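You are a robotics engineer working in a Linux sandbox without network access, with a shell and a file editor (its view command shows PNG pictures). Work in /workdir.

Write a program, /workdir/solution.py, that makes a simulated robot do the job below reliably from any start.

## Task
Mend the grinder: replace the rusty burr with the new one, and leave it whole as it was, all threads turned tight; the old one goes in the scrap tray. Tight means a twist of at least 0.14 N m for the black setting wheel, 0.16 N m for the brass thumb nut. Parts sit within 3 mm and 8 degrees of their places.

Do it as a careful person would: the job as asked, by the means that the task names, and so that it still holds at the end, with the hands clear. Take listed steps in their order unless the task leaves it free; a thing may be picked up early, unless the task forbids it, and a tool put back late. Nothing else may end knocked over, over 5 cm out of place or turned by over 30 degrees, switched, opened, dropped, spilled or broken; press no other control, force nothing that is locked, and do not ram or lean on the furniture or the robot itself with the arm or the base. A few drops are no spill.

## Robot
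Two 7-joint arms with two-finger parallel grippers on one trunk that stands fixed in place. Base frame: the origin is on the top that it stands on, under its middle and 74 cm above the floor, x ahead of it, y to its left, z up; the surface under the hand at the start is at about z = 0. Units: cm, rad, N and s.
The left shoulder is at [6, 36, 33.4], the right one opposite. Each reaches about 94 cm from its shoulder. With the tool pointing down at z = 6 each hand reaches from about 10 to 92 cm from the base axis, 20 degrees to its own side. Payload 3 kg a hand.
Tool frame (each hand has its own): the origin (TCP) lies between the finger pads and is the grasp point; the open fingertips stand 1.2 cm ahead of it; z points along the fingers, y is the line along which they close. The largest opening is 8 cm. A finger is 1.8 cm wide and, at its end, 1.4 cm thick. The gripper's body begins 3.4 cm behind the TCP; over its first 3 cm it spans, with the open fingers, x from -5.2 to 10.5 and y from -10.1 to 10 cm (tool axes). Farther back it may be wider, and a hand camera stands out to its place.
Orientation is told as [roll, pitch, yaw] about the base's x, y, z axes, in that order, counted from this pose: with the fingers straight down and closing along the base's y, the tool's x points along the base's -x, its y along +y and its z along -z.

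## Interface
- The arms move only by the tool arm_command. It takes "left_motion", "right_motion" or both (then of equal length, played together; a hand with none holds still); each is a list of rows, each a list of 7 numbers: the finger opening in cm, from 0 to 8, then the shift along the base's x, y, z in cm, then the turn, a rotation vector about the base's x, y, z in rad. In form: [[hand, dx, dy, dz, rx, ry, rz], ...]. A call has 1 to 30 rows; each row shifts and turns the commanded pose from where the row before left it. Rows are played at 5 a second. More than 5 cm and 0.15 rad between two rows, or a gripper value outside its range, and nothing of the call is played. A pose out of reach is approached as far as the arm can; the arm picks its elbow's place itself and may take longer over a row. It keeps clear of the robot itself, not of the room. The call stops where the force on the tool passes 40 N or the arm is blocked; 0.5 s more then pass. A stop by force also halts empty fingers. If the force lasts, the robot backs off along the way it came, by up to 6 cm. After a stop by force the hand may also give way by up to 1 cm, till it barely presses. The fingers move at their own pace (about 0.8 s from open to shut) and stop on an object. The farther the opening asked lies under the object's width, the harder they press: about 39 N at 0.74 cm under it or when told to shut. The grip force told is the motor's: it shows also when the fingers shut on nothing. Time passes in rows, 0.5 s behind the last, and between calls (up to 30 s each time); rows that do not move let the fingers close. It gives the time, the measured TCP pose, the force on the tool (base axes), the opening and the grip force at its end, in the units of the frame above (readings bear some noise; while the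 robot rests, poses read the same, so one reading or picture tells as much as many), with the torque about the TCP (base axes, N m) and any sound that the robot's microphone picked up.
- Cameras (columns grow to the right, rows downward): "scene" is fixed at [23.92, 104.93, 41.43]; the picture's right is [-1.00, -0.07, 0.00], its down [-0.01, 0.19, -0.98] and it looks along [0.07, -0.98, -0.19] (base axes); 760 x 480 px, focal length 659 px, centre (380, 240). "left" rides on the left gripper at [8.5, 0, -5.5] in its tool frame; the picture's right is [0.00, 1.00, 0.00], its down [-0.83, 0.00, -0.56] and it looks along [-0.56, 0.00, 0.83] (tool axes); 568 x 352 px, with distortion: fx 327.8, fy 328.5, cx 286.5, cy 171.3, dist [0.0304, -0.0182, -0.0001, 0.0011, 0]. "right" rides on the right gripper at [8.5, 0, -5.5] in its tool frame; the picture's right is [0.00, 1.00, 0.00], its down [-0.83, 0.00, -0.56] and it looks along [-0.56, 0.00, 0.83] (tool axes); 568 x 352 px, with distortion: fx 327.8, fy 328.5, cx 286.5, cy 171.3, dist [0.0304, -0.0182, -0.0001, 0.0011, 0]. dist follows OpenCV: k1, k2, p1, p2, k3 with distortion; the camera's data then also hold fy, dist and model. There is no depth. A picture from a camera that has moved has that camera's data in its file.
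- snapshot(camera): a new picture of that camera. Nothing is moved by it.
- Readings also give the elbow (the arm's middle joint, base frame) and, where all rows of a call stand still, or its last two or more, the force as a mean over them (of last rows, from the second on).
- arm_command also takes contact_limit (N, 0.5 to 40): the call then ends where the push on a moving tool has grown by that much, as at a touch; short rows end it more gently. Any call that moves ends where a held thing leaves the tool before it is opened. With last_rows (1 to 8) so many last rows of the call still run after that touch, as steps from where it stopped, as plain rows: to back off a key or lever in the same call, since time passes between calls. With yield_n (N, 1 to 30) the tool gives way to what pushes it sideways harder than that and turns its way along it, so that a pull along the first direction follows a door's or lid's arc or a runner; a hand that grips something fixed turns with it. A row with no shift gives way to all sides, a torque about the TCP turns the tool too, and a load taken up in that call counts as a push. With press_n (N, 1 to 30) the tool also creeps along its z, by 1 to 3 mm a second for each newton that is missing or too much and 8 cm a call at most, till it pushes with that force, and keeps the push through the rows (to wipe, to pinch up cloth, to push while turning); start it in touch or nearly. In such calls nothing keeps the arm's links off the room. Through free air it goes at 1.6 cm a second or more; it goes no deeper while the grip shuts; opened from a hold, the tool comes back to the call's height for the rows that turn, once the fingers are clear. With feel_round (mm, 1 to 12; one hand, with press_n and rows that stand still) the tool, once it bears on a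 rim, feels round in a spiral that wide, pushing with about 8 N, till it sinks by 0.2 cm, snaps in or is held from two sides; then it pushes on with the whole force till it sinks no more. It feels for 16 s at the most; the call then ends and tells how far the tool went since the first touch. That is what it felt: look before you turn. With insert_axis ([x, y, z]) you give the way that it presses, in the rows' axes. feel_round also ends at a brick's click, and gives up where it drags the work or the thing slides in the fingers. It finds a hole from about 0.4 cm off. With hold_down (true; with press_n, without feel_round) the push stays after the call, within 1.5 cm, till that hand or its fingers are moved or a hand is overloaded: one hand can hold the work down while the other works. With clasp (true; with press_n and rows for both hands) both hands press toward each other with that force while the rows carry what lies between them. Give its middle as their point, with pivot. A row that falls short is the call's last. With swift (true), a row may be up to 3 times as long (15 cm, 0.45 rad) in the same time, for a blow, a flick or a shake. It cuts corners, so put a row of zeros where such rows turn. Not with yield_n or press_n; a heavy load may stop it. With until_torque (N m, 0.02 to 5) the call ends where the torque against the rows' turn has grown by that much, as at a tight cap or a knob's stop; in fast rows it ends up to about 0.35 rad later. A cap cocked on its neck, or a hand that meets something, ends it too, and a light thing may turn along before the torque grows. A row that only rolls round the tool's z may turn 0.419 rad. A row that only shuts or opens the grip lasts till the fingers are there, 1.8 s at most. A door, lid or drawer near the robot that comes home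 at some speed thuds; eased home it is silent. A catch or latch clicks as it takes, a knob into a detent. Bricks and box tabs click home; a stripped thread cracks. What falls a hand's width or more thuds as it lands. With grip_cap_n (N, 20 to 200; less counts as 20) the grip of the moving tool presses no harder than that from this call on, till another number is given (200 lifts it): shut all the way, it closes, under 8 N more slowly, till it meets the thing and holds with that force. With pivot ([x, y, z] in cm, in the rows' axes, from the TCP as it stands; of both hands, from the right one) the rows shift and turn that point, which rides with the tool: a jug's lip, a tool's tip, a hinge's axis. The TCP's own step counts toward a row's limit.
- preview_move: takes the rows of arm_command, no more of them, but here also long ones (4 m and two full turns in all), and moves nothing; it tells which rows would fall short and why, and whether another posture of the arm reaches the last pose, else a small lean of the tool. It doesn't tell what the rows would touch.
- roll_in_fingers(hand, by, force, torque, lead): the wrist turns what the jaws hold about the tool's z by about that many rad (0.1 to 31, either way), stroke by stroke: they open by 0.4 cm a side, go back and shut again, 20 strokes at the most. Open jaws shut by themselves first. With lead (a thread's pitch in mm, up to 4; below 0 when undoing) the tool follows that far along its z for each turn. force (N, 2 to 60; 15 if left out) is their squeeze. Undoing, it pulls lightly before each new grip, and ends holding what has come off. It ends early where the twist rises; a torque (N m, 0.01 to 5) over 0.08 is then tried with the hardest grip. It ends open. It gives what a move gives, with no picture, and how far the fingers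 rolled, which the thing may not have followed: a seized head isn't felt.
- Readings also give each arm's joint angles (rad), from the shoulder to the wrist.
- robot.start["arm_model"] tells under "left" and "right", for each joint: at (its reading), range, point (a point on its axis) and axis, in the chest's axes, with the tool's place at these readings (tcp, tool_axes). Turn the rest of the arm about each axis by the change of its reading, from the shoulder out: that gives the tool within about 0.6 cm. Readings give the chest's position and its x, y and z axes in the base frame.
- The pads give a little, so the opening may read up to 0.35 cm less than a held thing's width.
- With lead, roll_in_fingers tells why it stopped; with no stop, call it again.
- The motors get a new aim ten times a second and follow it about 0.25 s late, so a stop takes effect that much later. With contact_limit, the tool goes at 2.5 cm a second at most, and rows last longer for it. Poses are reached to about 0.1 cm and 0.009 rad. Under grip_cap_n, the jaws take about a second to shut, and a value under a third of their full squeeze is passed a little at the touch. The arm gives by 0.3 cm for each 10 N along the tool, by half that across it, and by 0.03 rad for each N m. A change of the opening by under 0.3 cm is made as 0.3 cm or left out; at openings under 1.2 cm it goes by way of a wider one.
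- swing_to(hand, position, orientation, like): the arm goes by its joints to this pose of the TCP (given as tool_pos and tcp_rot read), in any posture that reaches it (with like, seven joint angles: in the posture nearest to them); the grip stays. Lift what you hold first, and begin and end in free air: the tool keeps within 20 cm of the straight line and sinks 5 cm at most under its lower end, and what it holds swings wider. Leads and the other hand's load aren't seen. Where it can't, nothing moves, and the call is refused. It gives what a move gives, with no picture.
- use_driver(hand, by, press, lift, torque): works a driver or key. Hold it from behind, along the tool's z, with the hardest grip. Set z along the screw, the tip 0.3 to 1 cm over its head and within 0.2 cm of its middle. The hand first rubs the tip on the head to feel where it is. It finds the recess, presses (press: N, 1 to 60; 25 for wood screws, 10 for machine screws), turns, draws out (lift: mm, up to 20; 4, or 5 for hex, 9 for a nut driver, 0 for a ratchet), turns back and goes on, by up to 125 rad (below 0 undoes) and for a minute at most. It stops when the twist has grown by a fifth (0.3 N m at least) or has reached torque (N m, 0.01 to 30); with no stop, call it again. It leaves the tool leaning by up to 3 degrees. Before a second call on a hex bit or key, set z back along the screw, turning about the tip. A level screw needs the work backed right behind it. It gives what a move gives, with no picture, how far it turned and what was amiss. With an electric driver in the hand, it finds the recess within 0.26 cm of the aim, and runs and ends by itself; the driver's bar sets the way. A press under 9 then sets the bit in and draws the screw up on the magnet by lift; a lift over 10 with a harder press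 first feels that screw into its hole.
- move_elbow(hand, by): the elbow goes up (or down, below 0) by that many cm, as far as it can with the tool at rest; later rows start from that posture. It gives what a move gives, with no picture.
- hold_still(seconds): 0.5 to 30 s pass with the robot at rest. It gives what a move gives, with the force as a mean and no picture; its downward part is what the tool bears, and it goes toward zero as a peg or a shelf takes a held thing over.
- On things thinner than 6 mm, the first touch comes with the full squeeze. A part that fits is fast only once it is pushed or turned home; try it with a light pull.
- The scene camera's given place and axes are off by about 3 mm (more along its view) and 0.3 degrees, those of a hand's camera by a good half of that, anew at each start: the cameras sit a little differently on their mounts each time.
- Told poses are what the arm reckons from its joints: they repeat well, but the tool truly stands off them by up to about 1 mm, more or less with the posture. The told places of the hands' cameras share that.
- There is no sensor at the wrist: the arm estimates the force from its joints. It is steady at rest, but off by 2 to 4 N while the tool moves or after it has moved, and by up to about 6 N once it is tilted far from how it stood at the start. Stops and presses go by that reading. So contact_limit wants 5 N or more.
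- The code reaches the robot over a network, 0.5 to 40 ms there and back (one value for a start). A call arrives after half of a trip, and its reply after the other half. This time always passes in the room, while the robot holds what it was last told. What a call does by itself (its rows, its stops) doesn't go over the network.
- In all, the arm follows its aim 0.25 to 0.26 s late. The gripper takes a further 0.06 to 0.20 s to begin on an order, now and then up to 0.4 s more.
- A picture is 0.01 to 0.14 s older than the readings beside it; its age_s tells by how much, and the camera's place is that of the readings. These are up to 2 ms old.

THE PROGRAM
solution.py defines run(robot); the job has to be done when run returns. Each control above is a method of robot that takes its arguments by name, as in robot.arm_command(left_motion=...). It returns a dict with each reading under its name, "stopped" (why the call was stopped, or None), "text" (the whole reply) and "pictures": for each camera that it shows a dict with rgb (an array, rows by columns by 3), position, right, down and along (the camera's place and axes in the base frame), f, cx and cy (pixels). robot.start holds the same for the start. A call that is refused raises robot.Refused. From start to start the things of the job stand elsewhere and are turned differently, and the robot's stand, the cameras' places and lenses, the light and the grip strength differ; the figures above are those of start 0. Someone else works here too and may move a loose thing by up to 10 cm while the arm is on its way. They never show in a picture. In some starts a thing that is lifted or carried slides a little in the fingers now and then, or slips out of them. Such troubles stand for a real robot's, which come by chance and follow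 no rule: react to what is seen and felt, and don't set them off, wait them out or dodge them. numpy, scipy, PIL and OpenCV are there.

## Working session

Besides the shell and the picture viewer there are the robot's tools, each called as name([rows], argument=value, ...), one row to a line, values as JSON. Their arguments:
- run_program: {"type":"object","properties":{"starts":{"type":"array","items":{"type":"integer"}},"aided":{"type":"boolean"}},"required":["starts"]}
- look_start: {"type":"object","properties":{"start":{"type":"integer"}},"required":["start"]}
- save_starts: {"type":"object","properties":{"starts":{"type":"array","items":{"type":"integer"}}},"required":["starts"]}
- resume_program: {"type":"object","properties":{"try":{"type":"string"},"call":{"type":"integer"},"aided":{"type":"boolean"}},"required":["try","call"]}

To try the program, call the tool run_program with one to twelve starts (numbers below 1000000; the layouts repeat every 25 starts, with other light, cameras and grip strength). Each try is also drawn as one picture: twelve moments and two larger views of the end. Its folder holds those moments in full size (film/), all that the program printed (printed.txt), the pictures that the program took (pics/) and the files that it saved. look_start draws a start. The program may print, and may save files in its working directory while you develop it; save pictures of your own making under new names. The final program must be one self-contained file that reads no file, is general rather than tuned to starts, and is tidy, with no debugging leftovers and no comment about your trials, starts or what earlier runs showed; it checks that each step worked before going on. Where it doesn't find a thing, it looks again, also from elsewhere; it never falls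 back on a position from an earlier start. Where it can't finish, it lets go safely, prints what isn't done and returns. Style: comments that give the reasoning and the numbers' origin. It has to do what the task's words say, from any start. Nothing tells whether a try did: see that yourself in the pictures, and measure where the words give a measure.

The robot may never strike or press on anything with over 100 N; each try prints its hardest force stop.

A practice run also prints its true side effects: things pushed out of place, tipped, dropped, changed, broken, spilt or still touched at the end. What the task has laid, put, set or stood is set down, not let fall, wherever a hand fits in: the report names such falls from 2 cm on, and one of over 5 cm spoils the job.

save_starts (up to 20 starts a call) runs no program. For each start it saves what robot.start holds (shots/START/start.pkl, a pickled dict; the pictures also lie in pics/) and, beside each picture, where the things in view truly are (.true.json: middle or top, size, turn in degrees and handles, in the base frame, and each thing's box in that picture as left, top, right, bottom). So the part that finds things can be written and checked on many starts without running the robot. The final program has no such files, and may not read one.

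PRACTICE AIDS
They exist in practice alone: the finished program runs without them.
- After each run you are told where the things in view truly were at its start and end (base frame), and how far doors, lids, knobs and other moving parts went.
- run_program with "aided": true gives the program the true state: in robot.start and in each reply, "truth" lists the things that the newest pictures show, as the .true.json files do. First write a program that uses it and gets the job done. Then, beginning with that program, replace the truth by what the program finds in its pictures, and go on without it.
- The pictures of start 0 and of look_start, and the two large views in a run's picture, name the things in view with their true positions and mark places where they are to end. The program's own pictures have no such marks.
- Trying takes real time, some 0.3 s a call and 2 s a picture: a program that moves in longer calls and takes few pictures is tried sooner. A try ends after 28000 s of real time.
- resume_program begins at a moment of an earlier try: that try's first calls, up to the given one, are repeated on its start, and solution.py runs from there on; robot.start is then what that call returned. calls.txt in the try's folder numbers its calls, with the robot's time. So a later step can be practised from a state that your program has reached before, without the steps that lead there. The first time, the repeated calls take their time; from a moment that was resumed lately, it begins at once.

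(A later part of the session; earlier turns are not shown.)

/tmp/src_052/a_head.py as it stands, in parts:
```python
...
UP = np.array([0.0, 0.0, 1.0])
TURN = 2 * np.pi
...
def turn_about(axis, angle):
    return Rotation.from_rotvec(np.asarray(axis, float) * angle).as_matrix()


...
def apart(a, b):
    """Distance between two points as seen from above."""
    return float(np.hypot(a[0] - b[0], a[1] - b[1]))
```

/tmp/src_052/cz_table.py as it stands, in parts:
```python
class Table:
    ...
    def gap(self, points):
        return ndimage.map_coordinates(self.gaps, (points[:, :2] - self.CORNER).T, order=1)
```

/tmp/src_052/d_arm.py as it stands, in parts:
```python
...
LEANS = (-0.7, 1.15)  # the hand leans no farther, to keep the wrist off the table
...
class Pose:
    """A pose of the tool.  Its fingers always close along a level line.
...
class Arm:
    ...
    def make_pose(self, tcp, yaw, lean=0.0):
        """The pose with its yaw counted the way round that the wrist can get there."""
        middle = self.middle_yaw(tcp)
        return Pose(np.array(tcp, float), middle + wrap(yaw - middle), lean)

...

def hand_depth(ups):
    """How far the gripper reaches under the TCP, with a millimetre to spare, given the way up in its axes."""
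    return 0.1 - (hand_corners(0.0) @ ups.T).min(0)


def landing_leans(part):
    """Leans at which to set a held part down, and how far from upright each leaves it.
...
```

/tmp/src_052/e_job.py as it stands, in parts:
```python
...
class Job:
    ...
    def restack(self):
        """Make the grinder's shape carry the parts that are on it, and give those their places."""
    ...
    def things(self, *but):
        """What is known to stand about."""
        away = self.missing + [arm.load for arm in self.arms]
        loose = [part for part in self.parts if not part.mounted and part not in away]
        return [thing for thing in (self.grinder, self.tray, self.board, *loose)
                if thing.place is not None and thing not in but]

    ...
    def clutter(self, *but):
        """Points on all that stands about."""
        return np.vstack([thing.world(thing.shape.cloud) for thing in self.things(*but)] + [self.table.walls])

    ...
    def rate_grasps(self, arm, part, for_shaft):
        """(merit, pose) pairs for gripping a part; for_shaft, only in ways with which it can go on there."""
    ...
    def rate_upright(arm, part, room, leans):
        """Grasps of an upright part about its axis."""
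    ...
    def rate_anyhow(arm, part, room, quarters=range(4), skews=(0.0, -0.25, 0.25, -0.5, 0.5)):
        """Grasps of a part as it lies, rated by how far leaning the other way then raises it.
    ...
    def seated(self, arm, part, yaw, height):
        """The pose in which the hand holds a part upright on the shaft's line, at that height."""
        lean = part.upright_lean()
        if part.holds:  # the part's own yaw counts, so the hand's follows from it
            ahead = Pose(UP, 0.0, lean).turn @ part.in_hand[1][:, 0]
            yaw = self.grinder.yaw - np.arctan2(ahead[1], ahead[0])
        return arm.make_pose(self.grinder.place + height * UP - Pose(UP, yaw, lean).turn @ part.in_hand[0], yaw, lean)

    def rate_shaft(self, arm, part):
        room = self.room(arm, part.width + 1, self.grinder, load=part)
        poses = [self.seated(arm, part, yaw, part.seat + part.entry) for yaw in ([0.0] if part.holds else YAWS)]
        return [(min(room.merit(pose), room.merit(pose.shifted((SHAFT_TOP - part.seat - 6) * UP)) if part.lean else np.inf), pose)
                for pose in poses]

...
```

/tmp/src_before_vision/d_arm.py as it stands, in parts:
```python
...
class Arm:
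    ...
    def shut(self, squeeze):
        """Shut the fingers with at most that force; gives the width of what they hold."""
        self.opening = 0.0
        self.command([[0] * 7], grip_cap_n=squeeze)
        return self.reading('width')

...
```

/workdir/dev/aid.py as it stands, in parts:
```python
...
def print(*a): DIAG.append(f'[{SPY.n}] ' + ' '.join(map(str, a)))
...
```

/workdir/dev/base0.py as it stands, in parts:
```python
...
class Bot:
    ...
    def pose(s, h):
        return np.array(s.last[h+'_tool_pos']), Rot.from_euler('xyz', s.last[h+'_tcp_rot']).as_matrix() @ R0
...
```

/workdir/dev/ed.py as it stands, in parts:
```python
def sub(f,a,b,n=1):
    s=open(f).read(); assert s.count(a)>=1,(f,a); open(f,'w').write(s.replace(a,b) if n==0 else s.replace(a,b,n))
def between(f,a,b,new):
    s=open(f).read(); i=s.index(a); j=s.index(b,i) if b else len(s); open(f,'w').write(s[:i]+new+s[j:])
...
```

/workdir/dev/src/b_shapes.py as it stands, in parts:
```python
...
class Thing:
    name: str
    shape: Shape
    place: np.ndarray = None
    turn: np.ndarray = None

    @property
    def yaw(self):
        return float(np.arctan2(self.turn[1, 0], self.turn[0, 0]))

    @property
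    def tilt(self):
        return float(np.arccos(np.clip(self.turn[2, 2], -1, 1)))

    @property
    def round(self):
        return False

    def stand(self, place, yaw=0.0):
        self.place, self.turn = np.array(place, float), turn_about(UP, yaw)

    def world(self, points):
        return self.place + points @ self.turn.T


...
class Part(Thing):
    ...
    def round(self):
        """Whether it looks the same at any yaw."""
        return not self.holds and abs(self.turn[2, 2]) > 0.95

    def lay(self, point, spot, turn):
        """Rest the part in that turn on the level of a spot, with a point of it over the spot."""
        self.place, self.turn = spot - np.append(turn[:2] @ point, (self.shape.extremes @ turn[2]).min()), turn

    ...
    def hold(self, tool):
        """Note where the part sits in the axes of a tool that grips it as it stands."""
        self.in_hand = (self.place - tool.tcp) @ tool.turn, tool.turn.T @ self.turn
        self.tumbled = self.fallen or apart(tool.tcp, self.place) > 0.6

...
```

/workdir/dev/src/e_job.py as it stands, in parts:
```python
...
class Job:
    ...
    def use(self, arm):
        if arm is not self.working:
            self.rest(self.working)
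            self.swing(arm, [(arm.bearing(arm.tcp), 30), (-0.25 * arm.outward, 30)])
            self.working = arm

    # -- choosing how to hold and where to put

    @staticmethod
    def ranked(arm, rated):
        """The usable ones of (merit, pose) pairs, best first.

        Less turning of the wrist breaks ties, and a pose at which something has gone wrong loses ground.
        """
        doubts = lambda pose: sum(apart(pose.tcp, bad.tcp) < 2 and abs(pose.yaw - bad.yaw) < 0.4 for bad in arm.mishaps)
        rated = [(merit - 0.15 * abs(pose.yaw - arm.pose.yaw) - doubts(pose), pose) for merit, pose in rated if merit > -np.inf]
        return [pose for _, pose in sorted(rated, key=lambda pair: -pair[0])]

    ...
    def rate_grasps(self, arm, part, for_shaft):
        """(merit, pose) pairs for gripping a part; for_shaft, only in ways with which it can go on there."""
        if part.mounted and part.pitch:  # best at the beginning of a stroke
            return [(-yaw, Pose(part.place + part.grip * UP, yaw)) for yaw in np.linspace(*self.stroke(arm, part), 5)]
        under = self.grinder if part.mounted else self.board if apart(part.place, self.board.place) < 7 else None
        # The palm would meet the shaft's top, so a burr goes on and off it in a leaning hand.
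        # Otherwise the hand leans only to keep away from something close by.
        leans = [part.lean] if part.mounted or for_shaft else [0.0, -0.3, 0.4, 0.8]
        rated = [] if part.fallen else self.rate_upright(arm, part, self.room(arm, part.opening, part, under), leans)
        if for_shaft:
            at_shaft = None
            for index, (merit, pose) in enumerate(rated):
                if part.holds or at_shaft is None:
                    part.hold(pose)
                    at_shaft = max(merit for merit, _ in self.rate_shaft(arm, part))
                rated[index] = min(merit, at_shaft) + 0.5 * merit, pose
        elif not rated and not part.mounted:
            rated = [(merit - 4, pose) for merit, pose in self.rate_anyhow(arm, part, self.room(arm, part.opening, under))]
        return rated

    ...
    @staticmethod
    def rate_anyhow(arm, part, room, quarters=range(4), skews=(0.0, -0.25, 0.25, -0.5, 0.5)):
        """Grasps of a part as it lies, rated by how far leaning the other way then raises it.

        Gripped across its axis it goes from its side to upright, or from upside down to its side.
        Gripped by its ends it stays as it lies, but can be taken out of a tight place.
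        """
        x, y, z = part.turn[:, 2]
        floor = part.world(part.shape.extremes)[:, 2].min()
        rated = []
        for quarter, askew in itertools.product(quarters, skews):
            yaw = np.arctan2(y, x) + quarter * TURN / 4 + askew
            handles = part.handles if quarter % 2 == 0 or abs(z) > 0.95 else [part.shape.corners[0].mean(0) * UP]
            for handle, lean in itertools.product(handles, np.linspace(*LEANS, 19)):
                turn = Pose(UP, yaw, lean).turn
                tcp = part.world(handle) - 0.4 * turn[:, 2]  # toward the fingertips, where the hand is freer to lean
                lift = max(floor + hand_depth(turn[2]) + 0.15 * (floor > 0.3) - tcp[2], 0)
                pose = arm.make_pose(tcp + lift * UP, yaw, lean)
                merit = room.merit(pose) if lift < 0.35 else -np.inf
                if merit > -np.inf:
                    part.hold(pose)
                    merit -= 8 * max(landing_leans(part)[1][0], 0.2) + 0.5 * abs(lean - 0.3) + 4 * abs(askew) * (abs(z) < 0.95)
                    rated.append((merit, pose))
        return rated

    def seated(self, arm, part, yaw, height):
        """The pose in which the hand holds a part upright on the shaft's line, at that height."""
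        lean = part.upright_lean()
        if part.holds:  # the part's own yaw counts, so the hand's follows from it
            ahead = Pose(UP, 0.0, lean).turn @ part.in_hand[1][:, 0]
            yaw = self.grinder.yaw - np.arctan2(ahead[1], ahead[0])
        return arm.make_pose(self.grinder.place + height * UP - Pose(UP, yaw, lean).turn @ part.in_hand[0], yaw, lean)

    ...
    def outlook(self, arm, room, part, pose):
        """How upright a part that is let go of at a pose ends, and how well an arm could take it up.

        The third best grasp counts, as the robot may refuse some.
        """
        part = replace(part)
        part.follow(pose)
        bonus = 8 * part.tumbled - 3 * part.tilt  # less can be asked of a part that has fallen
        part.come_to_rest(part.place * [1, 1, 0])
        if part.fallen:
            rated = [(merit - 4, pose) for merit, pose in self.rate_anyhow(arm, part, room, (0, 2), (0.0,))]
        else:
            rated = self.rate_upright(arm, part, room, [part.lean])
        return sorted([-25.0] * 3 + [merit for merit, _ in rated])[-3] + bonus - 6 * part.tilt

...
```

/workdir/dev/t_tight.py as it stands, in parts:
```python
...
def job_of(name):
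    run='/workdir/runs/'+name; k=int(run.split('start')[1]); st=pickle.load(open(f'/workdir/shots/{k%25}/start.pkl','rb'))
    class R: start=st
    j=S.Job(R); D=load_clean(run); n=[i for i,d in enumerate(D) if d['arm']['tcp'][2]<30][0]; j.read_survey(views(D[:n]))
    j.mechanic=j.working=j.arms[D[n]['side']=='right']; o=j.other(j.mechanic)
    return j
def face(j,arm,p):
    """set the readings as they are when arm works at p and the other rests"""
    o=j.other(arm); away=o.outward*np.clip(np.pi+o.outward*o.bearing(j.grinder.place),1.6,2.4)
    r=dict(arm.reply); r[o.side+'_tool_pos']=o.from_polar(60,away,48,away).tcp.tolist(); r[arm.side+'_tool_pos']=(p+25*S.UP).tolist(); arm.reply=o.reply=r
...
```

```bash
cd /workdir; cat dev/mont.py; python3 dev/mont.py v/m158b.png 2 1.3 runs/052_start158/pics/259_right.png runs/052_start158/pics/264_right.png runs/052_start158/pics/271_right.png runs/053_start158/pics/281_right.png; cat dev/vt.py | head -60; cat dev/src/c_vision.py | sed -n 1,313p
```

```text
import sys
from PIL import Image
def mont(files,out,cols=2,scale=1.0,crop=None):
    ims=[Image.open(f).convert('RGB') for f in files]
    if crop: ims=[i.crop(crop) for i in ims]
    ims=[i.resize((int(i.width*scale),int(i.height*scale)),Image.LANCZOS) for i in ims]
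    w=max(i.width for i in ims);h=max(i.height for i in ims)
    rows=(len(ims)+cols-1)//cols
    M=Image.new('RGB',(w*cols,h*rows))
    for k,i in enumerate(ims): M.paste(i,((k%cols)*w,(k//cols)*h))
    M.save(out)
if __name__=='__main__':
    out,cols,scale=sys.argv[1],int(sys.argv[2]),float(sys.argv[3])
    fs=sys.argv[4:]; crop=None
    if ',' in fs[0]: crop=tuple(map(int,fs[0].split(','))); fs=fs[1:]
    mont(fs,out,cols,scale,crop)
"""Helpers for trying the vision on stored pictures."""
import sys, importlib.util, subprocess, glob, numpy as np, cv2
sys.path.insert(0, '/workdir/dev')
from data import load
src = ''.join(open(f).read() for f in sorted(glob.glob('/workdir/dev/src/[a-z]*_*.py'), key=lambda f: f.split('/')[-1].split('_')[0]))
open('/tmp/sol_vt.py', 'w').write(src)
spec = importlib.util.spec_from_file_location('sol', '/tmp/sol_vt.py'); S = importlib.util.module_from_spec(spec); sys.modules['sol'] = S; spec.loader.exec_module(S)
np.set_printoptions(precision=2, suppress=True, linewidth=220)
NAMES = {'grinder': 'grinder body', 'scrap tray': 'scrap tray', 'board': 'spares board', 'thumb nut': 'brass thumb nut', 'crank': 'crank',
         'setting wheel': 'black setting wheel', 'hopper': 'brass hopper', 'rusty burr': 'rusty burr', 'new burr': 'new burr'}
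class FakeArm:
    def __init__(s, side): s.side = side; s.mount = np.zeros(6); s.cast = None
    def reading(s, k): return s.width
def views(D, arms=None):
    arms = arms or {h: FakeArm(h) for h in ('left', 'right')}; out = []
    for d in D:
        a = arms[d['side']]; a.tcp, a.turn, a.width = d['arm']['tcp'], d['arm']['turn'], d['arm']['width']
        v = S.View(d['pic'], a); v.d = d; out.append(v)
    return out
def things(truth):
    T = {t.name: t for t in (S.Thing('grinder', S.BODY), S.Thing('scrap tray', S.TRAY), S.Thing('board', S.BOARD), *S.make_parts())}
    for k in list(T):
        t = truth.get(NAMES[k])
        if t is None: del T[k]; continue
        c = np.array(t['centre'], float); yaw = np.radians(t['yaw'])
        if k == 'crank': c -= 3.585 * S.heading(yaw)
        c[2] = t['foot_top_z'][0]; T[k].stand(c, yaw); T[k].true_tilt = t['tilt']
    return T
PAL = dict(wood=(150, 100, 50), brass=(255, 220, 0), rust=(255, 0, 0), blue=(0, 0, 255), grey=(170, 170, 170), dark=(60, 60, 60), glare=(255, 255, 255))
def classes(v):
    im = np.zeros(v.rgb.shape, np.uint8); im[:] = (0, 120, 0)
    for k, c in PAL.items(): im[v.colours[k] > .5] = c
    return im
def overlay(v, th, others=(), z=1, crop=None, img=None):
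    im = cv2.resize((v.rgb if img is None else img).astype(np.uint8), None, fx=z, fy=z, interpolation=cv2.INTER_CUBIC)
    P, N = v.outline(th, others); px = v.project(P); e = v.edge_strength(px, N)
    for p, s in zip((px + .5) * z - .5, e):
        cv2.circle(im, tuple(np.round(p * 16).astype(int)), 16 if z > 1.5 else 10, (0, 255, 0) if s > .4 else (255, 0, 255), -1, cv2.LINE_AA, 4)
    if crop is not None:
        c = (v.project(th.world(th.shape.cloud.mean(0))) * z).astype(int)
        im = cv2.copyMakeBorder(im, crop, crop, crop, crop, cv2.BORDER_CONSTANT); c = np.clip(c, 0, np.array(im.shape[1::-1]) - 2 * crop)
        im = im[c[1]:c[1] + 2 * crop, c[0]:c[0] + 2 * crop]
    return im
def sheet(ims, cols, out='/workdir/v/m1.png', scale=1):
    h, w = max(i.shape[0] for i in ims), max(i.shape[1] for i in ims); M = np.zeros((h * -(-len(ims) // cols), w * cols, 3), np.uint8)
    for k, i in enumerate(ims): M[k // cols * h:k // cols * h + i.shape[0], k % cols * w:k % cols * w + i.shape[1]] = i
    if scale != 1: M = cv2.resize(M, None, fx=scale, fy=scale, interpolation=cv2.INTER_AREA)
    cv2.imwrite(out, M[..., ::-1])
def stacked(T, names=None):
    g = T['grinder']; sh = S.BODY
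    for k, p in T.items():
        if isinstance(p, S.Part) and S.apart(p.place, g.place) < .4 and abs(p.place[2] - p.seat) < .25: sh = sh.carrying(p.shape, p.seat)
    g.shape = sh; return g
import pickle
def calibrated(run):
    D=load(run); V=views(D); M=pickle.load(open('/workdir/v/mounts.pkl','rb'))
    for v in V: v.mount[:]=M.get((run,v.d['side']),0)
    return D,V
def cases(name=None):
    for c in pickle.load(open('/workdir/v/cases.pkl','rb')):
# ------------------------------------------------------------------------------------------------
# Seeing
# ------------------------------------------------------------------------------------------------

COLOURS = ('wood', 'brass', 'rust', 'blue', 'grey', 'dark', 'glare')
WOOD_TINT = np.array([0.32, 0.43])  # log(red / green) and log(green / blue) of the table in white light


def finger(side, width):
    """One finger in the tool's axes, drawn a little stout, as it only serves to hide things."""
    loops = [(1.05, -0.1, 1.55, 1.3), (1.05, -0.1, 1.75, -1.0), (1.3, 0.0, 3.2, -3.4)]
    return [np.array([(x * half, side * (width / 2 + y), z) for x, y in ((-1, y0), (1, y0), (1, y1), (-1, y1))])
            for half, y0, y1, z in loops]


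def sample(image, pixels):
    """The image between its pixels; zero outside it."""
    flat = np.zeros(((pixels[..., 0].size // 1000 + 1) * 1000, 2), np.float32)  # OpenCV wants short rows
    flat[:pixels[..., 0].size] = pixels.reshape(-1, 2)
    values = cv2.remap(image, flat.reshape(-1, 1000, 2), None, cv2.INTER_LINEAR)
    return values.reshape(len(flat), *image.shape[2:])[:pixels[..., 0].size].reshape(pixels.shape[:-1] + image.shape[2:])


class View:
    """A picture from a hand's camera, freed of the lens's distortion and sorted into colours and edges."""

    def __init__(self, picture, arm):
        self.focal = np.array([picture['f'], picture.get('fy', picture['f'])])
        self.centre = np.array([picture['cx'], picture['cy']])
        self.told = np.array(picture['position']), np.array([picture[axis] for axis in ('right', 'down', 'along')]).T
        self.mount = arm.mount
        width = arm.reading('width')
        self.fingers = Thing('fingers', Shape([finger(-1, width), finger(1, width)]), arm.tcp, arm.turn)
        lens = np.array([[self.focal[0], 0, self.centre[0]], [0, self.focal[1], self.centre[1]], [0, 0, 1]])
        maps = cv2.initUndistortRectifyMap(lens, np.array(picture.get('dist', [0.0] * 5)), None, lens,
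                                           picture['rgb'].shape[1::-1], cv2.CV_32FC1)
        self.rgb = cv2.remap(picture['rgb'].astype(np.float32), *maps, cv2.INTER_LINEAR, borderMode=cv2.BORDER_REPLICATE)
        self.clear = 1 - self.cover([self.fingers])
        self.clear[:3] = self.clear[-3:] = self.clear[:, :3] = self.clear[:, -3:] = 0
        self.sort_colours(arm)
        self.find_edges()

    def sort_colours(self, arm):
        rgb = cv2.GaussianBlur(self.rgb, (0, 0), 1.0)
        tint = -np.diff(np.log(rgb + 6), axis=2)  # the 6 keeps the grain of dark spots out of it
        woody = (np.abs(tint - WOOD_TINT) < [0.2, 0.3]).all(2) & (self.clear > 0)
        if arm.cast is None:  # the first picture is mostly of the table, and gives the camera's cast
            arm.cast = np.median(tint[woody], axis=0) - WOOD_TINT
        warm, yellow = np.moveaxis(tint - arm.cast, 2, 0)
        light = rgb[..., 1] / (np.median(rgb[woody][:, 1]) if woody.sum() > 2000 else 140)
        glare = rgb.min(2) > 215
        brass = (yellow > 0.85) | ((yellow > 0.5) & (yellow > 3 * warm))
        rust = (warm > 0.33) & (warm > np.minimum(yellow + 0.09, 0.52)) & ~brass
        blue = (warm < -0.17) & (yellow < -0.12)
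        grey = (np.abs(warm) < 0.15) & (np.abs(yellow) < 0.2) & ~blue
        dark = (grey & (light < 0.85)) | ((light < 0.25) & ~brass & ~rust & (yellow < 0.3))
        wood = (warm > 0.12) & (yellow > 0.12) & ~(brass | rust | grey | dark)
        masks = (wood, brass, rust, blue, grey | dark, dark, glare)
        self.colours = {name: mask * self.clear for name, mask in zip(COLOURS, masks)}

    def find_edges(self):
        """The colour gradients' products, in shares of the local brightness, so that shade does no harm."""
        rgb = cv2.GaussianBlur(self.rgb, (0, 0), 0.8)
        level = cv2.GaussianBlur(self.rgb.mean(2), (0, 0), 7) + 25
        across, down = (cv2.Scharr(rgb, -1, *way, scale=1 / 32) / level[..., None] for way in ((1, 0), (0, 1)))
        self.gradients = np.dstack([(across ** 2).mean(2), (across * down).mean(2), (down ** 2).mean(2)])

    def camera(self):
        """The camera's place and axes, with what has been learnt about its mount."""
        place, axes = self.told
        return place + axes @ self.mount[:3], axes @ turn_about(self.mount[3:], 1)

    def project(self, points):
        place, axes = self.camera()
        local = (points - place) @ axes
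        return local[..., :2] / np.maximum(local[..., 2:], 0.5) * self.focal + self.centre

    def hull(self, corners):
        return corners[cv2.convexHull(self.project(corners).astype(np.float32), returnPoints=False)[:, 0]]

    def cover(self, things, margin=0):
        """The part of the picture that the things take up."""
        mask = np.zeros(self.rgb.shape[:2], np.uint8)
        for thing in things:
            for corners in thing.shape.corners:
                cv2.fillConvexPoly(mask, np.round(self.project(self.hull(thing.world(corners)))).astype(np.int32), 1)
        return cv2.dilate(mask, np.ones((2 * margin + 1,) * 2, np.uint8)).astype(np.float32)

    def hidden(self, points, things):
        """Whether the ray to each point runs through one of the things, by more than a graze."""
        eye = self.camera()[0]
        hidden = np.zeros(len(points), bool)
        for thing in things:
            start, rays = (eye - thing.place) @ thing.turn, (points - eye) @ thing.turn
            for faces in thing.shape.faces:
                outside, slopes = faces[:, :3] @ start + faces[:, 3] + 0.03, rays @ faces[:, :3].T + 1e-9
                crossings = -outside / slopes
                entry = np.where(slopes < 0, crossings, 0).max(1)
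                hidden |= entry < np.where(slopes > 0, crossings, 1).min(1).clip(max=1)
        return hidden

    def outline(self, thing, others):
        """Points, 3 pixels apart, on the edges that a thing should show here, and the edges' normals."""
        loops = [self.hull(thing.world(corners)) for corners in thing.shape.corners]
        if abs(unit(self.camera()[0] - thing.place) @ thing.turn[:, 2]) > 0.25:  # rims do not show edge on
            loops += [thing.world(rim) for rim in thing.shape.rims]
        points, runs = map(np.vstack, zip(*(along_loop(loop, 3, self.project(loop)) for loop in loops)))
        pixels = self.project(points)
        normals = (self.project(points + 1e-3 * runs) - pixels) @ [[0, -1], [1, 0]]
        shown = np.flatnonzero(sample(self.clear, pixels) > 0.99)
        shown = shown[~self.hidden(points[shown], [thing, *others])]
        return points[shown], normals[shown] / np.linalg.norm(normals[shown], axis=1, keepdims=True)

    def blank_edges(self, things):
        """Leave out the edges that known things show, lest they be taken for those of another."""
        for pixel in self.project(np.vstack([self.outline(thing, things)[0] for thing in things])):
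            cv2.circle(self.clear, np.round(pixel).astype(int).tolist(), 4, 0, -1)

    def edge_strength(self, pixels, normals):
        """From 0 to 1, how sharply the picture changes along the normals and not across them."""
        xx, xy, yy = np.moveaxis(sample(self.gradients, pixels), -1, 0)
        x, y = np.moveaxis(normals, -1, 0)
        lengthwise = xx * x * x + 2 * xy * x * y + yy * y * y
        excess = np.sqrt(np.abs(lengthwise)) - np.sqrt(np.abs(xx + yy - lengthwise))
        excess = np.maximum(excess, 0) * sample(self.clear, pixels)
        return excess / (excess + 0.03)  # the wood's grain stays under 0.015, a part's edge is over 0.04


def colour_scores(shape, views, places, turn, others=()):
    """How well the pictures' colours suit a shape at each of the places; what others cover does not count."""
    clears = [view.clear * (1 - view.cover(others, 2)) for view in views]
    scores = 0.0
    for colour, weight, points in shape.marks:
        found = seen = 0.0
        for view, clear in zip(views, clears):
            pixels = view.project(places[:, None] + points @ turn.T)
            found = found + sample(view.colours[colour] * clear, pixels).mean(1)
            seen = seen + sample(clear, pixels).mean(1)
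        scores = scores + weight * found / (seen + 0.2)  # so that a glimpse counts for less than a full view
    return scores


def peaks(scores, places, count, spacing):
    """The indices of the best places that lie at least so far apart."""
    scores, best = scores.copy(), []
    while len(best) < count and scores.max() > -np.inf:
        best.append(np.argmax(scores))
        scores[np.hypot(*(places[:, :2] - places[best[-1], :2]).T) < spacing] = -np.inf
    return best


def slack_of(shift, turn=0.0, lift=0.0, tilt=0.0):
    """The slack of a thing that stands on a more or less level face."""
    sizes = np.array([shift, shift, lift, tilt, tilt, turn])
    return np.diag(sizes)[sizes > 0]


def fit(thing, views, slack, others=(), learn_mount=False, rough=False):
    """Move a thing till its edges lie on those of the pictures; gives how well they do, from 0 to 1.

    slack has a row (shift, turn) for each way in which the thing may be off, sized by how far.
    With learn_mount, the camera's place on its hand is set right along with it.
    """
    mount, free = views[0].mount, len(slack)
    if learn_mount:  # the task gives about 2 mm and 0.2 degrees
        slack = block_diag(slack, np.diag([0.2] * 3 + [0.004] * 3))
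    start = thing.place, thing.turn, mount.copy()

    def put(amounts):
        change = amounts @ slack
        thing.place, thing.turn = start[0] + change[:3], turn_about(change[3:6], 1) @ start[1]
        if learn_mount:
            mount[:] = start[2] + change[6:]

    amounts, quality = np.zeros(len(slack)), 0.0
    dice = np.random.default_rng(0)
    for spread in (1.0,) if rough else (1.0, 0.25, 0.0, 0.0):
        outlines = [(view, *view.outline(thing, others)) for view in views]
        outlines = [(view, (points - thing.place) @ thing.turn, normals) for view, points, normals in outlines if len(points)]
        if sum(len(points) for _, points, _ in outlines) < 12:
            return 0.0

        # How far each edge point moves along its normal for each way of being off ...
        def offsets(amounts):
            put(amounts)
            return np.concatenate([(view.project(thing.world(points)) * normals).sum(1) for view, points, normals in outlines])
        moves = np.column_stack([offsets(amounts + 0.01 * way) for way in np.eye(len(slack))])
        moves = 100 * (moves - offsets(amounts)[:, None])
        # ... and the picture's edges along that normal, in steps of half a pixel.
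        reach = min(spread * np.abs(moves).sum(1).max(), 40) + 5
        steps = np.arange(-2 * int(reach), 2 * int(reach) + 1) / 2
        edges = np.vstack([view.edge_strength(view.project(thing.world(points))[:, None] + steps[:, None] * normals[:, None], normals[:, None])
                           for view, points, normals in outlines])
        rows = np.arange(len(edges))
        at = lambda table, shifts: table[rows, np.clip(np.round(2 * (shifts - steps[0])).astype(int), 0, len(steps) - 1)]

        change = np.zeros(len(slack))
        if spread:  # try many poses at once, as the nearest edge need not be the right one
            trials = np.zeros((2000, len(slack)))
            trials[1:, :free] = dice.uniform(-spread, spread, (1999, free))
            scores = at(ndimage.gaussian_filter1d(edges, 2.0), trials @ moves.T).mean(1)
            change = trials[np.argmax(scores - 0.02 * ((amounts + trials) ** 2).sum(1))]
        for _ in range(8):  # each point is drawn toward the strong edges within a pixel or two of it
            pull = edges ** 4 * np.exp(-0.5 * ((steps - (moves @ change)[:, None]) / 1.3) ** 2)
            mass = pull.sum(1) + 1e-9
            weighted = moves.T * (mass / (mass + 0.2))
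            change = np.linalg.solve(weighted @ moves + 4 * np.eye(len(slack)), weighted @ (pull @ steps / mass) - 4 * amounts)
        amounts = amounts + change
        put(amounts)
        quality = at(edges, moves @ change).sum() / (len(edges) + 5)
    return quality


def fit_best(thing, views, poses, slack, others=()):
    """Fit a thing roughly from each of several (place, turn) pairs, and finely from the best."""
    trials = []
    for thing.place, thing.turn in poses:
        trials.append((fit(thing, views, slack, others, rough=True), thing.place, thing.turn))
    _, thing.place, thing.turn = max(trials, key=lambda trial: trial[0])
    return fit(thing, views, slack / 2, others)


def find(thing, views, places, turns, others=()):
    """Set a thing where the pictures show it best, among the places and turns; gives that merit.

    Its colours pick the likely places, and its edges decide among them and among the turns.
    Several are tried, as a lamp's glare and the robot's feet are grey too.
    """
    size = np.ptp(thing.shape.cloud[:, 1])
    scores = np.array([colour_scores(thing.shape, views, places, turn, others) for turn in turns])
    found = []
    for index in peaks(scores.max(0), places, 6, size / 2):
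        edges = fit_best(thing, views, [(places[index], turn) for turn in turns], slack_of(1.3, 0.2), others)
        colours = colour_scores(thing.shape, views, thing.place[None], thing.turn, others)[0]
        found.append((edges + 0.5 * colours, thing.place, thing.turn))
    merit, thing.place, thing.turn = max(found, key=lambda item: item[0])
    return merit


def lump_scores(view, places, part, known):
    """How much each place looks like a lump of a part's size and colour, and whether the picture can tell.

    The known parts and the lamps' glare do not count; but a lump may end against a known part.
    """
    eye, axes = view.camera()
    glare = cv2.dilate(cv2.erode(view.colours['glare'], np.ones((9, 9))), np.ones((35, 35)))
    taken = view.cover(known, 3)
    clear = view.clear * (1 - glare) * (1 - taken)
    ways, middles = circle(1, 0, count=12)[:, None, :2], view.project(places)
    radii = 0.54 * part.width * view.focal[0] / np.maximum((places - eye) @ axes[:, 2], 5)
    rings = lambda *sizes: middles[:, None, None] + ways * np.multiply.outer(radii, sizes)[:, None, :, None]
    pixels = rings(*np.linspace(0.5, 1.4, 13))  # from the burr's top face out to a part's corners
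    strengths = (view.edge_strength(pixels, ways) * sample(clear, pixels) + 0.4 * sample(taken, pixels)).max(2)
    edges = np.sort(strengths, axis=1)[:, :8].mean(1)  # a straight edge fills only the best third
    inside, outside = (sample(view.colours[part.shape.colour] * clear, rings(*sizes)).mean((1, 2)) for sizes in ((0.3, 0.7), (1.9,)))
    return edges + 0.4 * np.maximum(inside - outside, 0), sample(clear, middles)


def colour_share(thing, views):
    """How much of what a thing covers in the pictures has its colour."""
    metal = replace(thing, shape=Shape(thing.shape.pieces[:2]))  # only the crank has a third piece: its wooden knob
    masks = [view.cover([metal]) * view.clear for view in views]
    found = sum((mask * view.colours[thing.shape.colour]).sum() for mask, view in zip(masks, views))
    return found / (sum(mask.sum() for mask in masks) + 1)


def hole_evidence(nut, views):
    """1 if the nut's hole shows where it should, -1 if it does not, and 0 if that face is turned away.

    By its outline the nut is all but a ball; the hole is under half as bright as the face round it.
    """
    shades = [[sample(view.rgb.mean(2), view.project(nut.world(circle(radius, 0)))) for radius in (0.15, 0.6)]
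              for view in views if unit(nut.place - view.camera()[0]) @ nut.turn[:, 2] > 0.6]
    return max([np.sign(0.5 * np.median(outside) - inside.min()) for inside, outside in shades], default=0)


def recognise(part, views, spot, others, propped):
    """Lay a part about a spot in the way that suits the pictures best; gives how well its edges do.

    If it may be propped on something, it is also tried at the tilts between those in which it can rest.
    """
    middle = (part.shape.corners[0].min(0) + part.shape.corners[-1].max(0)) / 2
    points = [middle] if len(part.shape.corners) < 3 else [0.6 * UP, *part.handles]  # the crank's hub or its knob
    slack = slack_of(0.25 * part.width + 0.4, 0.25)
    resting = slack_of(0.3, 0.15, 0.05, 0.04 * (part.shape is CRANK)), 0.0
    leaning = slack_of(0.4, 0.15, 0.4, 0.3), 0.08  # its slack, and the handicap for being free to suit any picture better
    ways = [(rest, [resting] + propped * [leaning]) for rest in part.rests]
    ways += propped * [(turn_about([0, 1, 0], tilt), [leaning]) for tilt in np.radians([30, 60, 120, 150])
                       if np.cos(tilt) > min(rest[2, 2] for rest in part.rests)]
    trials = []
    for rest, freedoms in ways:
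        poses = []
        for turn in level_turns(TURN, TURN / 16) if part.holds or abs(rest[2, 2]) < 0.9 else [np.eye(3)]:
            for point in points:
                part.lay(point, spot, turn @ rest)
                poses.append((fit(part, views, slack, others, rough=True), part.place, part.turn))
        for (_, part.place, part.turn), (freedom, handicap) in itertools.product(sorted(poses, key=lambda pose: -pose[0])[:2 + 2 * propped], freedoms):
            quality = fit(part, views, freedom, others) - handicap - 0.03 * part.fallen  # in doubt, it stands upright
            trials.append((quality + 0.15 * (part.shape is NUT and hole_evidence(part, views)), quality, part.place, part.turn))
    _, quality, part.place, part.turn = max(trials, key=lambda trial: trial[0])
    return quality


def grid(middle, reach, step, z=0.0):
    """Places on a level disc."""
    offsets = np.arange(-reach, reach + 1e-6, step)
    return np.array([(middle[0] + x, middle[1] + y, z) for x in offsets for y in offsets if np.hypot(x, y) <= reach])


def level_turns(period, step=np.radians(15)):
    return [turn_about(UP, yaw) for yaw in np.arange(0, period - 1e-6, step)]
```

View /workdir/v/m158b.png

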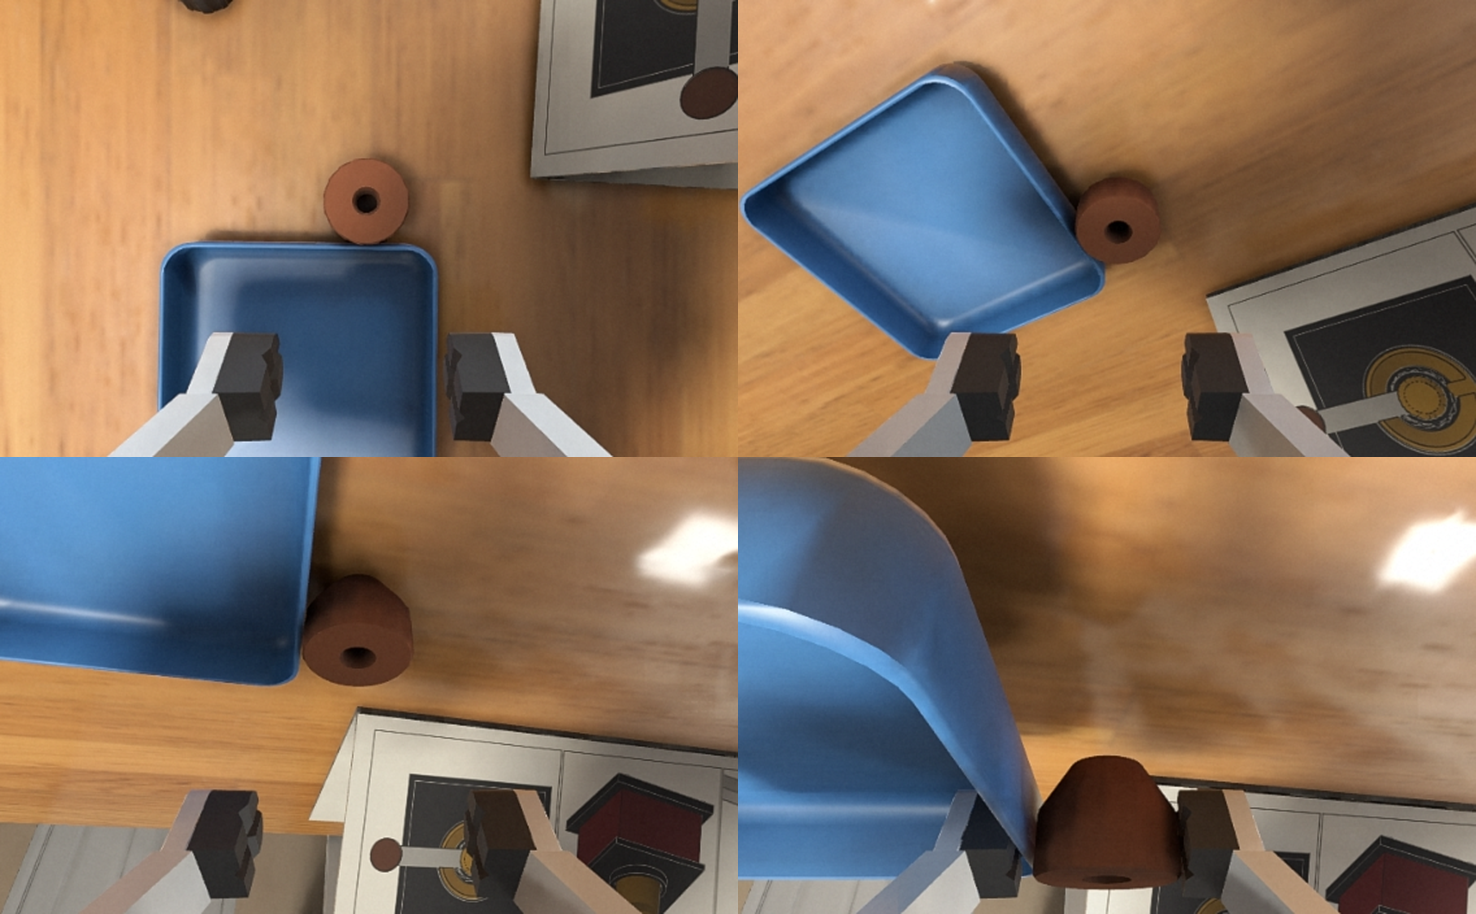

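```bash
cd /workdir; cat dev/ed.py; cat > dev/t_wall.py <<'EOF'
"""parts that lie against the tray, the board or the grinder: is there a grasp, and does the best one catch something else?"""
import sys,time; sys.path.insert(0,'/workdir/dev')
from t_tight import *
from collections import Counter
rng=np.random.default_rng(int(sys.argv[1])); tally=Counter(); times=[]
def caught(j,part,pose):
    pts=np.vstack([t.world(t.shape.cloud) for t in j.things(part)])
    return (np.abs((pts-pose.tcp)@pose.turn-[0,0,-1.1])<[0.95,part.opening/2+1.4,2.3]).all(1).any()
for name in sys.argv[2:]:
    j=job_of(name); j.new.mounted=False; j.missing=[]
    for wall,half in ((j.tray,5.45),(j.board,4.97),(j.grinder,5.93)):
        for k in range(8):
            part=(j.nut,j.wheel,j.rusty,j.rusty)[k%4]
            off=False
            for p in (j.nut,j.crank,j.wheel,j.hopper,j.rusty):
                p.mounted=not(off or p is part); off=off or p is part
                if not p.mounted: p.stand([150,150,0])
            for p in (j.nut,j.crank,j.wheel,j.hopper,j.rusty):
                p.mounted=j.parts.index(p)>j.parts.index(part)
                if not p.mounted: p.stand([150,150,0])
            j.restack()
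            for _ in range(50):
                side=wall.turn@S.turn_about(S.UP,rng.integers(4)*S.TURN/4)
                turn=S.turn_about(S.UP,rng.uniform(0,7))@part.rests[rng.integers(len(part.rests))]
                mid=part.shape.cloud.mean(0)
                reach=-(((part.shape.extremes-mid)@turn.T)@side[:,0]).min()
                spot=wall.place*[1,1,0]+side@[half+reach+rng.uniform(0,.1),rng.uniform(-half,half),0]
                if j.table.gap(spot[None])[0]>2 and all(S.apart(spot,t.place)>9 for t in (j.tray,j.board,j.grinder) if t is not wall) and np.hypot(*spot[:2])>8: break
            part.lay(mid,spot,turn); best=[]; t0=time.time()
            for arm in j.arms:
                face(j,arm,spot); best+=j.rate_grasps(arm,part,False)
            times.append(time.time()-t0)
            res='none' if not best else 'bad' if caught(j,part,max(best,key=lambda r:r[0])[1]) else 'ok'
            tally[wall.name,res]+=1
            if res!='ok': print(name,wall.name,part.name,round(np.degrees(part.tilt)),spot[:2],res)
print(sorted(tally.items()),'time',np.mean(times).round(1),np.max(times).round(1))
EOF
(timeout 500 python3 dev/t_wall.py 1 052_start148 052_start149 052_start150 052_start151 052_start152 052_start153 > /tmp/w1.txt 2>&1 &) ; timeout 500 python3 dev/t_wall.py 2 052_start154 052_start155 052_start156 052_start157 052_start158 052_start159 > /tmp/w2.txt 2>&1; sleep 5; tail -n 1 /tmp/w1.txt /tmp/w2.txt; grep -v grinder /tmp/w1.txt | head -30
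```

```text
def sub(f,a,b,n=1):
    s=open(f).read(); assert s.count(a)>=1,(f,a); open(f,'w').write(s.replace(a,b) if n==0 else s.replace(a,b,n))
def between(f,a,b,new):
    s=open(f).read(); i=s.index(a); j=s.index(b,i) if b else len(s); open(f,'w').write(s[:i]+new+s[j:])
A,B,C,T,D,E=['/workdir/dev/src/'+n for n in ('a_head.py','b_shapes.py','c_vision.py','cz_table.py','d_arm.py','e_job.py')]
==> /tmp/w1.txt <==
[(('board', 'bad'), 32), (('board', 'none'), 7), (('board', 'ok'), 9), (('grinder', 'bad'), 3), (('grinder', 'none'), 25), (('grinder', 'ok'), 20), (('scrap tray', 'bad'), 26), (('scrap tray', 'none'), 5), (('scrap tray', 'ok'), 17)] time 1.2 3.4

==> /tmp/w2.txt <==
[(('board', 'bad'), 26), (('board', 'none'), 7), (('board', 'ok'), 15), (('grinder', 'bad'), 4), (('grinder', 'none'), 27), (('grinder', 'ok'), 17), (('scrap tray', 'bad'), 31), (('scrap tray', 'ok'), 17)] time 1.3 3.9
052_start148 scrap tray thumb nut 90 [ 44.48 -24.32] bad
052_start148 scrap tray rusty burr 90 [ 56.17 -32.8 ] bad
052_start148 scrap tray thumb nut 0 [ 54.3  -33.77] bad
052_start148 scrap tray rusty burr 180 [ 45.19 -29.15] bad
052_start148 board thumb nut 90 [5.78 9.88] bad
052_start148 board rusty burr 120 [11.3  13.41] bad
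052_start148 board rusty burr 180 [ 6.91 11.24] bad
052_start148 board thumb nut 0 [16.48 11.92] bad
052_start148 board setting wheel 0 [11.58 -1.23] none
052_start148 board rusty burr 180 [ 7.92 11.74] bad
052_start149 scrap tray thumb nut 90 [ 47.3  -38.72] bad
052_start149 scrap tray setting wheel 90 [ 52.82 -40.9 ] bad
052_start149 scrap tray rusty burr 90 [ 56.38 -28.05] none
052_start149 scrap tray thumb nut 90 [ 57.   -28.84] none
052_start149 scrap tray setting wheel 0 [ 48.39 -25.54] bad
052_start149 scrap tray rusty burr 90 [ 45.53 -28.44] bad
052_start149 board thumb nut 90 [13.65 -1.52] bad
052_start149 board setting wheel 0 [10.1  -0.62] none
052_start149 board rusty burr 120 [23.09  4.86] bad
052_start149 board rusty burr 120 [21.88  1.42] bad
052_start149 board thumb nut 0 [15.88 -2.15] bad
052_start149 board setting wheel 0 [16.81 -2.77] bad
052_start149 board rusty burr 90 [15.37 -2.43] bad
052_start150 scrap tray thumb nut 90 [22.08 -2.77] bad
052_start150 scrap tray thumb nut 0 [ 14.13 -13.88] bad
052_start150 scrap tray setting wheel 0 [ 13.47 -13.62] bad
052_start150 scrap tray rusty burr 0 [ 10.4 -10.9] bad
052_start150 scrap tray rusty burr 0 [22.86 -3.03] bad
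052_start150 board thumb nut 90 [44.67 28.85] bad
052_start150 board setting wheel 90 [50.84 33.44] bad
```

```bash
cd /workdir; cat > /tmp/e1.py <<'EOF'
import sys; sys.path.insert(0,'/workdir/dev')
from ed import *
between(E,"        under = self.grinder if part.mounted else self.board if","    @staticmethod\n    def rate_upright",'''        on_board = np.abs((part.place - self.board.place) @ self.board.turn)[:2].max() < 5.2  # or on its rim
        under = self.grinder if part.mounted else self.board if on_board else None
        # A finger fits behind the tray's wall, but would then pinch that along with the part.
        others = self.clutter(part, under)
        alone = lambda rated: [(merit, pose) for merit, pose in rated if not between_fingers(pose, part.opening, others)]
        # The palm would meet the shaft's top, so a burr goes on and off it in a leaning hand.
        # Otherwise the hand leans only to keep away from something close by.
        leans = [part.lean] if part.mounted or for_shaft else [0.0, -0.3, 0.4, 0.8]
        rated = [] if part.fallen else alone(self.rate_upright(arm, part, self.room(arm, part.opening, part, under), leans))
        if for_shaft:
            at_shaft = None
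            for index, (merit, pose) in enumerate(rated):
                if part.holds or at_shaft is None:
                    part.hold(pose)
                    at_shaft = max(merit for merit, _ in self.rate_shaft(arm, part))
                rated[index] = min(merit, at_shaft) + 0.5 * merit, pose
        elif not rated and not part.mounted:
            room = self.room(arm, part.opening, under)
            rated = alone(self.rate_anyhow(arm, part, room, range(4), np.linspace(-0.5, 0.5, 5)))
            if len(rated) < 5:  # close by a wall: at any yaw, and off the middle of the pads
                rated += alone(self.rate_anyhow(arm, part, room, range(4), np.linspace(-0.7, 0.7, 9), (-0.5, 0.5)))
        return rated

''')
between(E,"    def rate_anyhow(","    def seated(",'''    def rate_anyhow(arm, part, room, quarters, skews, shifts=(0.0,)):
        """Grasps of a part as it lies, rated by how far leaning the other way then raises it.

        Gripped across its axis it goes from its side to upright, or from upside down to its side.
        Gripped by its ends it stays as it lies, but can be taken out of a tight place.
        """
        x, y, z = part.turn[:, 2]
        floor = part.world(part.shape.extremes)[:, 2].min()
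        rated = []
        for quarter, askew, shift in itertools.product(quarters, skews, shifts):
            yaw = np.arctan2(y, x) + quarter * TURN / 4 + askew
            handles = part.handles if quarter % 2 == 0 or abs(z) > 0.95 else [part.shape.corners[0].mean(0) * UP]
            for handle, lean in itertools.product(handles, np.linspace(*LEANS, 19)):
                turn = Pose(UP, yaw, lean).turn
                tcp = part.world(handle) + turn @ [shift, 0, -0.4]  # toward the fingertips, where the hand is freer to lean
                lift = max(floor + hand_depth(turn[2]) + 0.15 * (floor > 0.3) - tcp[2], 0)
                pose = arm.make_pose(tcp + lift * UP, yaw, lean)
                merit = room.merit(pose) if lift < 0.35 else -np.inf
                if merit > -np.inf:
                    part.hold(pose)
                    merit -= 4 + 8 * max(landing_leans(part)[1][0], 0.2) + 0.5 * abs(lean - 0.3) + 4 * abs(askew) * (abs(z) < 0.95)
                    rated.append((merit - 2 * abs(shift), pose))
        return rated

''')
sub(E,"rated = [(merit - 4, pose) for merit, pose in self.rate_anyhow(arm, part, room, (0, 2), (0.0,))]","rated = self.rate_anyhow(arm, part, room, (0, 2), (0.0,))")
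sub(D,'''def hand_depth(ups):''','''def between_fingers(pose, opening, points):
    """Whether one of the points lies where the fingers shut."""
    return (np.abs((points - pose.tcp) @ pose.turn - [0, 0, -1.1]) < [1.1, opening / 2, 2.3]).all(1).any()


def hand_depth(ups):''')
EOF
python3 /tmp/e1.py; (timeout 550 python3 dev/t_wall.py 1 052_start148 052_start149 052_start150 052_start151 052_start152 052_start153 > /tmp/w1.txt 2>&1 &) ; sleep 3; timeout 550 python3 dev/t_wall.py 2 052_start154 052_start155 052_start156 052_start157 052_start158 052_start159 > /tmp/w2.txt 2>&1; sleep 15; tail -n 1 /tmp/w1.txt /tmp/w2.txt; grep -hv grinder /tmp/w1.txt /tmp/w2.txt | head -50
```

```text
==> /tmp/w1.txt <==

==> /tmp/w2.txt <==
```

```bash
cd /workdir; export OMP_NUM_THREADS=1 OPENBLAS_NUM_THREADS=1; (timeout 200 python3 -u dev/t_wall.py 1 052_start148 052_start149 > /tmp/w1.txt 2>&1 &) ; sleep 3; time timeout 200 python3 -u dev/t_wall.py 2 052_start154 052_start155 > /tmp/w2.txt 2>&1; sleep 5; cat /tmp/w1.txt /tmp/w2.txt | head -60
```

```text
052_start148 board thumb nut 90 [5.78 9.88] none
052_start148 board setting wheel 0 [11.58 -1.23] none
052_start148 grinder thumb nut 180 [ 15.82 -15.81] none
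052_start148 grinder thumb nut 180 [ 12.47 -14.09] none
052_start148 grinder rusty burr 90 [13.17 -5.18] none
052_start148 grinder rusty burr 0 [11.39 -8.32] none
052_start149 scrap tray setting wheel 0 [ 48.39 -25.54] none
052_start149 board thumb nut 90 [13.65 -1.52] none
052_start149 board setting wheel 0 [10.1  -0.62] none
052_start149 board thumb nut 0 [15.88 -2.15] none
052_start149 grinder thumb nut 0 [ 12.37 -27.6 ] none
052_start149 grinder setting wheel 90 [ 13.23 -29.13] none
052_start149 grinder rusty burr 0 [ 22.15 -31.32] none
052_start149 grinder rusty burr 120 [  9.81 -21.28] none
052_start149 grinder thumb nut 0 [ 26.04 -21.08] none
[(('board', 'none'), 5), (('board', 'ok'), 11), (('grinder', 'none'), 9), (('grinder', 'ok'), 7), (('scrap tray', 'none'), 1), (('scrap tray', 'ok'), 15)] time 3.1 9.3
052_start154 board thumb nut 180 [9.51 2.29] none
052_start154 board setting wheel 90 [10.05  2.61] bad
052_start154 board thumb nut 0 [ 8.3  10.77] none
052_start154 board setting wheel 90 [6.12 6.09] none
052_start154 grinder thumb nut 0 [ 22.08 -17.79] none
052_start154 grinder setting wheel 0 [13.83 -4.81] none
052_start154 grinder rusty burr 180 [ 13.4  -12.78] none
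052_start154 grinder thumb nut 0 [ 25.92 -16.82] none
052_start154 grinder rusty burr 0 [19.4 -3.1] none
052_start155 board setting wheel 0 [23.08 28.78] none
052_start155 grinder thumb nut 180 [17.58 11.31] none
052_start155 grinder thumb nut 90 [12.94  6.96] none
052_start155 grinder setting wheel 90 [ 5.12 10.36] none
052_start155 grinder rusty burr 0 [ 3.13 11.2 ] none
052_start155 grinder rusty burr 180 [17.5  21.35] none
[(('board', 'bad'), 1), (('board', 'none'), 4), (('board', 'ok'), 11), (('grinder', 'none'), 10), (('grinder', 'ok'), 6), (('scrap tray', 'ok'), 16)] time 3.8 11.9
real	3m19.549s
user	3m17.367s
sys	0m0.575s
```

```bash
cd /workdir; cat > /tmp/e2.py <<'EOF'
import sys; sys.path.insert(0,'/workdir/dev')
from ed import *
sub(E,"        on_board = np.abs((part.place - self.board.place) @ self.board.turn)[:2].max() < 5.2  # or on its rim\n",
      "        on_board = apart(part.place, self.board.place) < 7 and part.bottom > 0.3\n")
sub(E,'''            if len(rated) < 5:  # close by a wall: at any yaw, and off the middle of the pads
                rated += alone(self.rate_anyhow(arm, part, room, range(4), np.linspace(-0.7, 0.7, 9), (-0.5, 0.5)))
''','''            if len(rated) < 5:  # close by a wall: at any yaw, and with the pads' sides or very tips
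                shifts = (-0.5, 0, 0), (0.5, 0, 0), (0, 0, -0.6)
                rated += alone(self.rate_anyhow(arm, part, room, range(4), np.linspace(-0.7, 0.7, 9), shifts))
''')
sub(E,"skews, shifts=(0.0,)):","skews, shifts=((0, 0, 0),)):")
sub(E,"        floor = part.world(part.shape.extremes)[:, 2].min()\n        rated = []\n","        floor, rated = part.bottom, []\n")
sub(E,"turn @ [shift, 0, -0.4]  #","turn @ (shift - 0.4 * UP)  #")
sub(E,"rated.append((merit - 2 * abs(shift), pose))","rated.append((merit - any(shift), pose))")
sub(B,'''    @property
    def round(self):
        """Whether it looks''','''    @property
    def bottom(self):
        return self.world(self.shape.extremes)[:, 2].min()

    @property
    def round(self):
        """Whether it looks''')
EOF
python3 /tmp/e2.py; sed -i 's/((j.tray,5.45),(j.board,4.97),(j.grinder,5.93))/((j.tray,5.45),(j.board,4.97),(j.grinder,5.93))[:int(__import__("os").environ.get("NW",3))]/' dev/t_wall.py; export OMP_NUM_THREADS=1 OPENBLAS_NUM_THREADS=1 NW=2; (timeout 300 python3 -u dev/t_wall.py 1 052_start148 052_start149 052_start151 > /tmp/w1.txt 2>&1 &) ; sleep 3; time timeout 300 python3 -u dev/t_wall.py 2 052_start154 052_start155 052_start158 > /tmp/w2.txt 2>&1; sleep 5; cat /tmp/w1.txt /tmp/w2.txt | head -60
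```

```text
052_start148 board setting wheel 0 [11.58 -1.23] none
052_start149 scrap tray setting wheel 90 [ 49.83 -24.23] none
[(('board', 'none'), 1), (('board', 'ok'), 23), (('scrap tray', 'none'), 1), (('scrap tray', 'ok'), 23)] time 4.0 15.8
052_start154 board thumb nut 180 [9.51 2.29] none
052_start154 board thumb nut 0 [ 8.3  10.77] none
[(('board', 'none'), 2), (('board', 'ok'), 22), (('scrap tray', 'ok'), 24)] time 4.1 17.3
real	3m42.408s
user	3m39.383s
sys	0m0.757s
```

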